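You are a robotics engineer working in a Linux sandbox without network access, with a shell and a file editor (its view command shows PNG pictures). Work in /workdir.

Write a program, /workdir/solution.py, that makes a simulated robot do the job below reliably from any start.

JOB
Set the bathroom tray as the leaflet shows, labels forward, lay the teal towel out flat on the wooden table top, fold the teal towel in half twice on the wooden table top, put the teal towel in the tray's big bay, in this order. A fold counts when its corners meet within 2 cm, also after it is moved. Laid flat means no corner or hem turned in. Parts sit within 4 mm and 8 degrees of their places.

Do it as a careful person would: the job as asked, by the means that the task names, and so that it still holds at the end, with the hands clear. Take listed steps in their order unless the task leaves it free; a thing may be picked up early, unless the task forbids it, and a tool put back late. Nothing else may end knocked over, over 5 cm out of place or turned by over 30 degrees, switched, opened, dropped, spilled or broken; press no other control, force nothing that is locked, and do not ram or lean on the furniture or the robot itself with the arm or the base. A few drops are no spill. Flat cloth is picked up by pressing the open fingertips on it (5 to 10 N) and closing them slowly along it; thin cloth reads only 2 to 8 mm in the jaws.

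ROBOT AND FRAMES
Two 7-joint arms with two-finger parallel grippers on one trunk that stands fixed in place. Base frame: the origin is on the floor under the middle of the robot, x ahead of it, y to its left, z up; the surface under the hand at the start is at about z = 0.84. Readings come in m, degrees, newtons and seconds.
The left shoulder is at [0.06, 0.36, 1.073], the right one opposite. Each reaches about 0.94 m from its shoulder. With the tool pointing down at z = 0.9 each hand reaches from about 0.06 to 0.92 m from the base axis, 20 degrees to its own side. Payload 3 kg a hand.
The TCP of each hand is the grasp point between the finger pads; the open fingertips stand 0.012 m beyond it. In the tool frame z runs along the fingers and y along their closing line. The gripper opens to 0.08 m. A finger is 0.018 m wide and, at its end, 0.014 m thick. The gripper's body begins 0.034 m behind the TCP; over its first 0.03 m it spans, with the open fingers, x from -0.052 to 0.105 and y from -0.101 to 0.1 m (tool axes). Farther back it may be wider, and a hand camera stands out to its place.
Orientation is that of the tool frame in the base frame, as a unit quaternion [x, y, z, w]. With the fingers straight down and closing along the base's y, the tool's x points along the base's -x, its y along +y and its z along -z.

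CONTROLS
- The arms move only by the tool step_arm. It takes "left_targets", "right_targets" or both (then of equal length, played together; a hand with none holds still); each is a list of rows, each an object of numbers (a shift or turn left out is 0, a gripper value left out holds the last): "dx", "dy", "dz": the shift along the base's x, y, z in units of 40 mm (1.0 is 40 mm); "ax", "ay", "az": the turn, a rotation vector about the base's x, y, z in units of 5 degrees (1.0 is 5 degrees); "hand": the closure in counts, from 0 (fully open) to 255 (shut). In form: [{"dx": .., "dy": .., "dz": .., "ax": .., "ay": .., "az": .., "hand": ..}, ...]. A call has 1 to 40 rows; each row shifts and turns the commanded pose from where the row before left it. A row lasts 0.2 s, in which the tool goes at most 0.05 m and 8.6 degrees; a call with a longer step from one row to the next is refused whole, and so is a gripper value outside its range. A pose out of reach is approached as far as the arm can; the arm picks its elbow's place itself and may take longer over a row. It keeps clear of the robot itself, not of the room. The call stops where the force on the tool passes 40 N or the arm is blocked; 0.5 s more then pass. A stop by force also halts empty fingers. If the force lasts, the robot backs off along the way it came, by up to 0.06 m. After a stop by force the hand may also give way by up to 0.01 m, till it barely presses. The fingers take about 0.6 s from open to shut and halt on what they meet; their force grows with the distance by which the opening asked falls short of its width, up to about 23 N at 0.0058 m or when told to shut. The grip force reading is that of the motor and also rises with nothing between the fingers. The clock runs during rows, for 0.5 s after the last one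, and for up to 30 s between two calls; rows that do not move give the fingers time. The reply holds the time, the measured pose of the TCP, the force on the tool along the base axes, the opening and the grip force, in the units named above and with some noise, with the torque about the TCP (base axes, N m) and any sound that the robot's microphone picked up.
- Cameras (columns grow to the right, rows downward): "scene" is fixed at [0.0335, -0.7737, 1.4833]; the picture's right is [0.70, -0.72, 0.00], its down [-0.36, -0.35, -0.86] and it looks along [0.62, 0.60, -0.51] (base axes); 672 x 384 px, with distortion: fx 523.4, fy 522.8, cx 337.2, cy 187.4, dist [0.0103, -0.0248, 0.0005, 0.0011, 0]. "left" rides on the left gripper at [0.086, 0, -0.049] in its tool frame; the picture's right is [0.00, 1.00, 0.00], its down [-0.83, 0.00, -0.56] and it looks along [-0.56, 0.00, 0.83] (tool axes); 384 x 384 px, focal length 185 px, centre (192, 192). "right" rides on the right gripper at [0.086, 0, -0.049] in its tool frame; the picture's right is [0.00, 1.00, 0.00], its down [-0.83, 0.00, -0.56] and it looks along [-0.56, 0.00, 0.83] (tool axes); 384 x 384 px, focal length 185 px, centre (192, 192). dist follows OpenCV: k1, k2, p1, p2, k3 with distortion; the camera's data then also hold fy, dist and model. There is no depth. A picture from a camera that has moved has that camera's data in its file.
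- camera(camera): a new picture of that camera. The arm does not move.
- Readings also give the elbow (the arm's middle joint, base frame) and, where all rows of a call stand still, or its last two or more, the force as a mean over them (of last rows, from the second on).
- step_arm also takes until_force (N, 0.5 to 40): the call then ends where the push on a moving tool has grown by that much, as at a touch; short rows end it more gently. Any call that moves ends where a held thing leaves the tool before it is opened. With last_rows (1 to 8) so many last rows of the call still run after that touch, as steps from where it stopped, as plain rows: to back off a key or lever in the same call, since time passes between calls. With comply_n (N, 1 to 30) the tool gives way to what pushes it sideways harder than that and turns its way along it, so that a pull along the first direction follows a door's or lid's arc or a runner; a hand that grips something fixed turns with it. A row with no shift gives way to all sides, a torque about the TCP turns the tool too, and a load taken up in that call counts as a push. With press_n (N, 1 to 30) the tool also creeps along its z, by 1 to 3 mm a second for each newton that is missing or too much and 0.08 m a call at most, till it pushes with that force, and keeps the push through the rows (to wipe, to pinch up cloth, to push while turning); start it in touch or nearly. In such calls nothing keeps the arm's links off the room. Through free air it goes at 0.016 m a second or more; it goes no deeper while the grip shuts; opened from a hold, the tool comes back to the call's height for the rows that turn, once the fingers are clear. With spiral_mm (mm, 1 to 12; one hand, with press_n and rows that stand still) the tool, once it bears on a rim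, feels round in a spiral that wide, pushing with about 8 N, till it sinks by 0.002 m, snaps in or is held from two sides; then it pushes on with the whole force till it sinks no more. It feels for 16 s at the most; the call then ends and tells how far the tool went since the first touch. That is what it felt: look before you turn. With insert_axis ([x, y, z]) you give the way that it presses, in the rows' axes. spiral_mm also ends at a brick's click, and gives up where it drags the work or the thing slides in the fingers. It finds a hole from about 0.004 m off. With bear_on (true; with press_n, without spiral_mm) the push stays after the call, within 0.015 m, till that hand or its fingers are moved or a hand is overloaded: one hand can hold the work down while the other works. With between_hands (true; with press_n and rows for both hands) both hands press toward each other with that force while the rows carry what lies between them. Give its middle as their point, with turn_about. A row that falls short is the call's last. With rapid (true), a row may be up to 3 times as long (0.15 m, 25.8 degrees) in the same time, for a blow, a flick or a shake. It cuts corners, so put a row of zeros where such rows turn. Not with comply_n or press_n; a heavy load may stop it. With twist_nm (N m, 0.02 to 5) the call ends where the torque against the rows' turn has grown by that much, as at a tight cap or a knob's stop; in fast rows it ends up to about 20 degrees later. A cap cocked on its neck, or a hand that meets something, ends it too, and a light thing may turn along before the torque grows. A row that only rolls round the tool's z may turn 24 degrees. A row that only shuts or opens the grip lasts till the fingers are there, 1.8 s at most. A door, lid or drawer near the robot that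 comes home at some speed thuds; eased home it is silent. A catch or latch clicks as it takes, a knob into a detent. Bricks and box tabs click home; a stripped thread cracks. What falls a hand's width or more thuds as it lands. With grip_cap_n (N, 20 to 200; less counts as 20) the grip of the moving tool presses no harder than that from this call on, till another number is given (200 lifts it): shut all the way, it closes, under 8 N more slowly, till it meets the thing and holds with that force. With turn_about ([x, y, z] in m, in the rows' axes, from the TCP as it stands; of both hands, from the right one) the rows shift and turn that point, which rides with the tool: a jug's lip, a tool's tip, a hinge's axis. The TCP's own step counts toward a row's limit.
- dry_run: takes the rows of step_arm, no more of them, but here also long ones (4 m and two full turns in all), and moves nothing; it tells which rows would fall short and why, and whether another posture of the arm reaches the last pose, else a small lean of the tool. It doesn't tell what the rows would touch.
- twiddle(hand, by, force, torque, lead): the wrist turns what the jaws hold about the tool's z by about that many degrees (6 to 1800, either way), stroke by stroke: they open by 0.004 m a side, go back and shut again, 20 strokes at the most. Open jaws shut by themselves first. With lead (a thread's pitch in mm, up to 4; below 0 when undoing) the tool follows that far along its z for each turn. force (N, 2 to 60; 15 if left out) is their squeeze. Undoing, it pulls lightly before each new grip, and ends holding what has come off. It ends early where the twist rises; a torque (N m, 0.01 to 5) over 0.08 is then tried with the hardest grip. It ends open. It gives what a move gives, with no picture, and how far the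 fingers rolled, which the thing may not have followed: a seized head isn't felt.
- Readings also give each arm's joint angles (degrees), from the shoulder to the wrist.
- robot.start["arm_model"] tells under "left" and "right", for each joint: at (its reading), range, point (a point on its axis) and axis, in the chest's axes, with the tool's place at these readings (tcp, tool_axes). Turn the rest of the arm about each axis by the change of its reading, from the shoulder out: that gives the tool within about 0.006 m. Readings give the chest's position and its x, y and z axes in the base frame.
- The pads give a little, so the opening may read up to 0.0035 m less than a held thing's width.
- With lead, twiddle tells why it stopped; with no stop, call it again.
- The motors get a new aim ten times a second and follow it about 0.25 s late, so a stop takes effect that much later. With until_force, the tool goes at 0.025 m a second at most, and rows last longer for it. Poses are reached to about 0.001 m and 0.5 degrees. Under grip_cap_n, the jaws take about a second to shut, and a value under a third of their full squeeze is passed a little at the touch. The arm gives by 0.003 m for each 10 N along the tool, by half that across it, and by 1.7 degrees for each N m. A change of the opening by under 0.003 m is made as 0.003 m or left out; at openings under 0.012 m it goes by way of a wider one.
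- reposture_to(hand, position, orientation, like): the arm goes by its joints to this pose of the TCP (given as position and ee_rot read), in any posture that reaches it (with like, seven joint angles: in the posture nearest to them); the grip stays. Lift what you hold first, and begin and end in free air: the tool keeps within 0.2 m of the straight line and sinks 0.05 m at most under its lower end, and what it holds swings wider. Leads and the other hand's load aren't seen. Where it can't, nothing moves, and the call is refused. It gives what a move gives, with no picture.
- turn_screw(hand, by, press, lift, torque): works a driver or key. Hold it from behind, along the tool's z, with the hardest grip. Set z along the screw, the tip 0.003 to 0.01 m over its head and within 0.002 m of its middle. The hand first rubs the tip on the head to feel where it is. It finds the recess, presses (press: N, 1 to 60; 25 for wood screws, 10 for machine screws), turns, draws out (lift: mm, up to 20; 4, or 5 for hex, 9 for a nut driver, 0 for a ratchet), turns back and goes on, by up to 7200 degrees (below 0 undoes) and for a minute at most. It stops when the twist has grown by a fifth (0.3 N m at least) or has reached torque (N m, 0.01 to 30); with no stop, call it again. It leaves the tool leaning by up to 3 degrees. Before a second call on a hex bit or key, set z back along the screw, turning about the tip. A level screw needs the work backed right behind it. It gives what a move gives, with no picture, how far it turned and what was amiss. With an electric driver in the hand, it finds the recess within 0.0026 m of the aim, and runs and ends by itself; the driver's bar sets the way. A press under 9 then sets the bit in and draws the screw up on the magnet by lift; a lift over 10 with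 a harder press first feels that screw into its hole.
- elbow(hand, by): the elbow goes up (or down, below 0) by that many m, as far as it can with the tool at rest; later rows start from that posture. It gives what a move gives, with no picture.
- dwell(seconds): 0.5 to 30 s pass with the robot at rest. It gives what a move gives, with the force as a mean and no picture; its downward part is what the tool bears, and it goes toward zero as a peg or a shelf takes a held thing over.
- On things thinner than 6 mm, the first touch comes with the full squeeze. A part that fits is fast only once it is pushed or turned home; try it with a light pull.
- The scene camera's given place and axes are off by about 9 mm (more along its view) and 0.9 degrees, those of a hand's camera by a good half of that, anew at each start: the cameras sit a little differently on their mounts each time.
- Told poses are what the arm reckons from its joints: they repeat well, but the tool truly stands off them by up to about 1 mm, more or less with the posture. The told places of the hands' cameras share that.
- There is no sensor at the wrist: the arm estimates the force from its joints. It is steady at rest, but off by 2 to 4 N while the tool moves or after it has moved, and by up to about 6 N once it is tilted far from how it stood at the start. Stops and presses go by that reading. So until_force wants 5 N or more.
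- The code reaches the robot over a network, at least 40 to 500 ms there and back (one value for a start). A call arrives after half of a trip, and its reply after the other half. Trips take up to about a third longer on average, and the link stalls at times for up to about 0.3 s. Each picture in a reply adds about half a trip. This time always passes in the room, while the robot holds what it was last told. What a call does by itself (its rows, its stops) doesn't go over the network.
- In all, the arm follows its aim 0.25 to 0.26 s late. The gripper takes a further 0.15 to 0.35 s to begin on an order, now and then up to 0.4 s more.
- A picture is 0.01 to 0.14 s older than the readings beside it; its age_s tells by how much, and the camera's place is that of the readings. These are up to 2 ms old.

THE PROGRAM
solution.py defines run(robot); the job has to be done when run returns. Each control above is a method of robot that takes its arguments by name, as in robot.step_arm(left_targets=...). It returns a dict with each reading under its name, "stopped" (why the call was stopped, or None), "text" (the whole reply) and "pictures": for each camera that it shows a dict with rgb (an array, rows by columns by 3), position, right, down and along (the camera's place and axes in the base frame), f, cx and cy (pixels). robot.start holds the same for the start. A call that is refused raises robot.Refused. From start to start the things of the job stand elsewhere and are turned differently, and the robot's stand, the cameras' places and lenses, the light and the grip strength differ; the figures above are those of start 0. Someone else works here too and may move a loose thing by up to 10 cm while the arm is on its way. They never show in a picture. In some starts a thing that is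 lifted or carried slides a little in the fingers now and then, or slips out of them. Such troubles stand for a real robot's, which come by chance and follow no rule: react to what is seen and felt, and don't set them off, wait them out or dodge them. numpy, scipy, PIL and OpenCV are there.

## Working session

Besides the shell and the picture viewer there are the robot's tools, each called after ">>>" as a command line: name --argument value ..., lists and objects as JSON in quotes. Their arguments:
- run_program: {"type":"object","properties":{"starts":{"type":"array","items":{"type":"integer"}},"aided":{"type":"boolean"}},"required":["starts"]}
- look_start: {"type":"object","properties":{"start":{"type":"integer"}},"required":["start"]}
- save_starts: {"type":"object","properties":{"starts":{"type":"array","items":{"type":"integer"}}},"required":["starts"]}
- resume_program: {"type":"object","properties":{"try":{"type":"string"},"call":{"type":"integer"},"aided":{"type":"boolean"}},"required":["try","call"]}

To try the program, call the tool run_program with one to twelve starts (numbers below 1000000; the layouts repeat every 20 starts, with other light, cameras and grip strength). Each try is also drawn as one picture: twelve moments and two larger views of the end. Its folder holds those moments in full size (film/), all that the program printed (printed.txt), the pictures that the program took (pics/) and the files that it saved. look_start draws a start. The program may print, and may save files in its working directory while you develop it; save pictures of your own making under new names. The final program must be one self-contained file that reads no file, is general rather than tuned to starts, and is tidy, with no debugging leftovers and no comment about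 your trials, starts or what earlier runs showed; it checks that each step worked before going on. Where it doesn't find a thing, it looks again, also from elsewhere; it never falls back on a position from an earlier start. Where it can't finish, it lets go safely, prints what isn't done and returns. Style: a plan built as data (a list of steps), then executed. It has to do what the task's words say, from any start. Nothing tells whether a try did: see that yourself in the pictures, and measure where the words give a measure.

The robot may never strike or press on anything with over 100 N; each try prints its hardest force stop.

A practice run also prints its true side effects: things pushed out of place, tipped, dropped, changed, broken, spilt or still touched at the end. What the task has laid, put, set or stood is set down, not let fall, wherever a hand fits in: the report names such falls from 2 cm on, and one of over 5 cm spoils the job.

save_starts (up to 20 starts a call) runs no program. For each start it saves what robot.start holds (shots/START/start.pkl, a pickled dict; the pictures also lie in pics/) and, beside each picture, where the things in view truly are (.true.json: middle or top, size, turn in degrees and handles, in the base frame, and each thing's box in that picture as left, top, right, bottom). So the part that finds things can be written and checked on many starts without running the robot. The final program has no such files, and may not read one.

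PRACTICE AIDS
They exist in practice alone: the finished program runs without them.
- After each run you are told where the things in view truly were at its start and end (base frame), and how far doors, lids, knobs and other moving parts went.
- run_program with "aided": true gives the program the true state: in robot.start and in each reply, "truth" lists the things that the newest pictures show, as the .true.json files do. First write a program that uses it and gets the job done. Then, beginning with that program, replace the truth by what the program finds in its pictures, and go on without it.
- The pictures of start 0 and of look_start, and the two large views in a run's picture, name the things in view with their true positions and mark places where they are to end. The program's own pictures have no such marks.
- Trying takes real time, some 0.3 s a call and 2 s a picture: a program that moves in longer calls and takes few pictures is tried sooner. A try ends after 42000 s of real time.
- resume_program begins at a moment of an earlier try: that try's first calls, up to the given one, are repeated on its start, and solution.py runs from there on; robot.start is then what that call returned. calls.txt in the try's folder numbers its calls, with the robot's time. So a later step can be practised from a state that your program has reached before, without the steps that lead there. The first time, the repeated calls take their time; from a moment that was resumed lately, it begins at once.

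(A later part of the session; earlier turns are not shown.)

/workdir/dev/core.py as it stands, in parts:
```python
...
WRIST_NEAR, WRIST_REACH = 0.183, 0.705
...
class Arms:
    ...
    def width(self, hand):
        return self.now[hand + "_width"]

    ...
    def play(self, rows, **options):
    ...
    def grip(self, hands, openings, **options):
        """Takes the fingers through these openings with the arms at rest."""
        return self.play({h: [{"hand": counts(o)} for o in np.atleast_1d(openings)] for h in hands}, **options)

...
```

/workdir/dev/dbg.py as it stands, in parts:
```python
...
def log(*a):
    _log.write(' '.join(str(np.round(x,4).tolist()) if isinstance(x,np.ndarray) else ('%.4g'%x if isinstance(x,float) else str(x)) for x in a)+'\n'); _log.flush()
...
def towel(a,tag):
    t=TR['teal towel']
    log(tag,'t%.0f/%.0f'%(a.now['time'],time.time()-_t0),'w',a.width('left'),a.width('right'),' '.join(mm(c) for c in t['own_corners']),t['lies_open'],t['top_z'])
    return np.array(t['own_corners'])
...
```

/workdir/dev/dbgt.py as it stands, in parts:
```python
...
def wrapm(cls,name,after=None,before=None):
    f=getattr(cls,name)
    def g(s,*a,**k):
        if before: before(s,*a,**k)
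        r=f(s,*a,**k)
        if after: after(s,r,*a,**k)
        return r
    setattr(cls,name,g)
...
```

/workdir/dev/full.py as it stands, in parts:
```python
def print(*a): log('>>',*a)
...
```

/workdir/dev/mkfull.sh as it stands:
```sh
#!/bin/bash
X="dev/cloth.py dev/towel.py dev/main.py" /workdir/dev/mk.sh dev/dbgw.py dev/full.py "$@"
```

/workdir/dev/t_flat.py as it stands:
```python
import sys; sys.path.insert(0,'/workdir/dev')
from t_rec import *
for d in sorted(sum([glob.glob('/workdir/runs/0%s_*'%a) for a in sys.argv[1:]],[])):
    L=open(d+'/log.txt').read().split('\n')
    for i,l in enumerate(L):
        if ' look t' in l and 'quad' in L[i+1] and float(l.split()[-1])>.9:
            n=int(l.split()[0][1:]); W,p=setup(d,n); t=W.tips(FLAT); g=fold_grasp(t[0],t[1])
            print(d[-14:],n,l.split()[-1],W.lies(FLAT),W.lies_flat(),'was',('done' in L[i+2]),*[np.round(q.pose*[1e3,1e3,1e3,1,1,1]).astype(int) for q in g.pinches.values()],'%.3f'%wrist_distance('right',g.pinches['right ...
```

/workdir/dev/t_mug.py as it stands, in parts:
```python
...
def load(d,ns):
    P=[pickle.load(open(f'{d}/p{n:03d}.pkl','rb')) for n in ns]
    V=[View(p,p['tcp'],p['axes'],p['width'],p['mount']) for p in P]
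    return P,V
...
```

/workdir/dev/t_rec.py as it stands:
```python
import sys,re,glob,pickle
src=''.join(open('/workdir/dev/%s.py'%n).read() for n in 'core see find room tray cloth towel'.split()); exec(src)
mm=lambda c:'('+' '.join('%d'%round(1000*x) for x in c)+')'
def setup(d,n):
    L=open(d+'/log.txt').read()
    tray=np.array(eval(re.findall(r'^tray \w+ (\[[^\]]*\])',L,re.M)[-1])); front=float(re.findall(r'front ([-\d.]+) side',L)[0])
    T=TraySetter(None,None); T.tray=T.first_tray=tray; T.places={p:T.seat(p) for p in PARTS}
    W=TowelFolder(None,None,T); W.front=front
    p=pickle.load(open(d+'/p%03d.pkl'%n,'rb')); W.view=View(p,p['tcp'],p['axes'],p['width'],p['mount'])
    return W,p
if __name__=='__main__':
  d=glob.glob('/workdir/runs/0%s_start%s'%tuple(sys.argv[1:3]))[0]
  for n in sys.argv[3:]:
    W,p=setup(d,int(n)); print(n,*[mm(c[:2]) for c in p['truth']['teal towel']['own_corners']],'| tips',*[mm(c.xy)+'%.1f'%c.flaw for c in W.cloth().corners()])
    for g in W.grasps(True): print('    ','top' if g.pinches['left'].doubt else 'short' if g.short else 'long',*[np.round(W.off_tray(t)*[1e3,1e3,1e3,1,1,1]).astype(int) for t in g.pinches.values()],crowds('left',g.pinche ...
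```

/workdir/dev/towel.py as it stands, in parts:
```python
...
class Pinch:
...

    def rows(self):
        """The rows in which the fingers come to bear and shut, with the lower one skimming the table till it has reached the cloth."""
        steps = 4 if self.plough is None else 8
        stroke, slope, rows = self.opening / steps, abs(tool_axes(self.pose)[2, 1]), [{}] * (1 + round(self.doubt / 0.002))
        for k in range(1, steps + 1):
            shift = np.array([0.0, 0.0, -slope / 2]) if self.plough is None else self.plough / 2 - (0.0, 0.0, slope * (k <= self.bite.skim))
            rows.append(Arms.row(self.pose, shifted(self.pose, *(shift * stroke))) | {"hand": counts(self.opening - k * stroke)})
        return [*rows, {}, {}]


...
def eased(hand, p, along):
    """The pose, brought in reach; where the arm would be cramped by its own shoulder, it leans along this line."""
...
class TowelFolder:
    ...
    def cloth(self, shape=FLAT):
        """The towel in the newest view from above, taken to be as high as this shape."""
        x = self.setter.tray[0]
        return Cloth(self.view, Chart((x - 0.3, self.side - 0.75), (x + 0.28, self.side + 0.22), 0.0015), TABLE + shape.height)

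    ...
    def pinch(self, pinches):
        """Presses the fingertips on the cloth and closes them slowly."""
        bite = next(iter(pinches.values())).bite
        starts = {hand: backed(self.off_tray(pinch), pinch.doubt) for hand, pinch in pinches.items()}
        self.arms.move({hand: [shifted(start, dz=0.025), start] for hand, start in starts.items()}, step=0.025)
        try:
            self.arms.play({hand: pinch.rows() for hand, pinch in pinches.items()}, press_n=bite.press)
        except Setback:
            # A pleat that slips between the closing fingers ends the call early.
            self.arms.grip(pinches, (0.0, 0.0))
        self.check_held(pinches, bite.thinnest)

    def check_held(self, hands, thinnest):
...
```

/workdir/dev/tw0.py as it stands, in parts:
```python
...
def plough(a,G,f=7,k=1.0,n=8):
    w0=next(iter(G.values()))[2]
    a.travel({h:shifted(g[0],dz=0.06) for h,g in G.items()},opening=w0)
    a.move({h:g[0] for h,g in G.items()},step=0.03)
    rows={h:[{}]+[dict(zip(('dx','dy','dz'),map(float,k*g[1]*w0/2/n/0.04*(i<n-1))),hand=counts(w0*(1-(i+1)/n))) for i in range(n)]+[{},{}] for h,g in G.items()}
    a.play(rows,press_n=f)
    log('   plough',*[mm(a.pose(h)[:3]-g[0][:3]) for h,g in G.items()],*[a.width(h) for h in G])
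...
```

```bash
cd /workdir; grep -A14 -E 'not in the fingers' runs/060_start1070/log.txt | tail -7 | cut -c1-200;  grep -B3 -A3 'passed its limit' runs/060_start1070/log.txt | cut -c1-220; grep -l 'passed its limit' runs/05[67]_*/log.txt; grep -h -B1 'passed its limit' runs/05[67]_*/log.txt | cut -c1-130; python3 - <<'E'
import pickle
for n in (25,26,27,31):
    try: p=pickle.load(open('/workdir/runs/060_start1070/p%03d.pkl'%n,'rb')); print(n,p['caller'],p['truth']['lemon soap'].get('centre'),p['truth']['lemon soap'].get('yaw'))
    except Exception as e: print(n,e)
E
```

```text
 p31 loc mug cover (0 0 0)
 p31 loc soap (1 1 0) -0
 p32 loc soap (0 0 0) 0
t245 TRANSFER right soap cost 0.4 yaw 28->90 lean 0 to (-104 99 33)
  took w 0.029 [-0.1, -0.4, -0.1, -0.1, 0.1, 0.0]
  landed [0.0, 0.0] 0
 p33 loc soap (1 0 0) -0
  p56 tip (14 -2) true(10 -6)
  p56 hem (593 -436) shift -4
  pinch [593, -410, 864, 0, 0, 12]
   NOTE ['stopped in row 5 (right hand): the force on the tool passed its limit at 40 N (the readings are from after the stop); the commanded pose is now the measured one'] w 0.0799 0.0502
   RAISE ['stow:2023', 'take_end:1797', 'pinch:1806', 'play:193']
  held 0.0132 pinch t439
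  held 0.0118 carry t446
runs/057_start1010/log.txt
  pinch [600, -403, 864, 2, 0, 12]
   NOTE ['stopped in row 4 (right hand): the force on the tool passed its limit at 40 N (the readings are from after the stop); th
25 confirm [0.409, -0.043, 0.85] -155.0
26 confirm [0.409, -0.043, 0.85] -155.0
27 [Errno 2] No such file or directory: '/workdir/runs/060_start1070/p027.pkl'
31 view_tray [0.467, -0.073, 0.85] -152.0
```

```bash
cd /workdir; python3 - <<'E'
p='dev/towel.py'; s=open(p).read()
def rep(a,b):
    global s
    assert s.count(a)==1,(s.count(a),a); s=s.replace(a,b)
rep('''    def rows(self):
        """The rows in which the fingers come to bear and shut, with the lower one skimming the table till it has reached the cloth."""
''','''    def rows(self, share):
        """The rows in which the fingers come to bear and shut, from this share of their opening on.

        The lower one skims the table till it has reached the cloth."""
''')
rep('''        for k in range(1, steps + 1):
            shift =''','''        for k in range(min(round((1.0 - share) * steps) + 1, steps), steps + 1):
            shift =''')
rep('''        try:
            self.arms.play({hand: pinch.rows() for hand, pinch in pinches.items()}, press_n=bite.press)
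        except Setback:
            # A pleat that slips between the closing fingers ends the call early.
            self.arms.grip(pinches, (0.0, 0.0))
''','''        try:
            self.arms.play({hand: pinch.rows(1.0) for hand, pinch in pinches.items()}, press_n=bite.press)
        except Setback:
            # A hard spot under the closing fingers, or a pleat that slips between them, ends the call early.
            share = min(self.arms.width(hand) / pinch.opening for hand, pinch in pinches.items())
            if share > 0.5:
                self.arms.play({hand: pinch.rows(share) for hand, pinch in pinches.items()}, press_n=0.7 * bite.press)
            else:
                self.arms.grip(pinches, (0.0, 0.0))
''')
open(p,'w').write(s)
E
cat >> dev/dbgw.py <<'E'
wrapm(TowelFolder,'check_held',None,lambda s,hs,*a: any(s.arms.now[h+'_joint angles'][3]>166 for h in hs) and log('   CRAMPED',*[np.round(s.arms.now[h+'_joint angles']).astype(int) for h in hs],traceback.extract_stack()[-4].name))
E
dev/mkfull.sh dev/mocktray.py; timeout 550 python3 dev/mock.py 716 | tail -3 | cut -c1-200; tail -3 /tmp/m_start716/log.txt 2>/dev/null | cut -c1-200; dev/mkfull.sh
```

```text
2261 solution.py
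mock ok, sim time 100
>> done: put the towel in the bay
>> the job is done
END real 4
2257 solution.py
```

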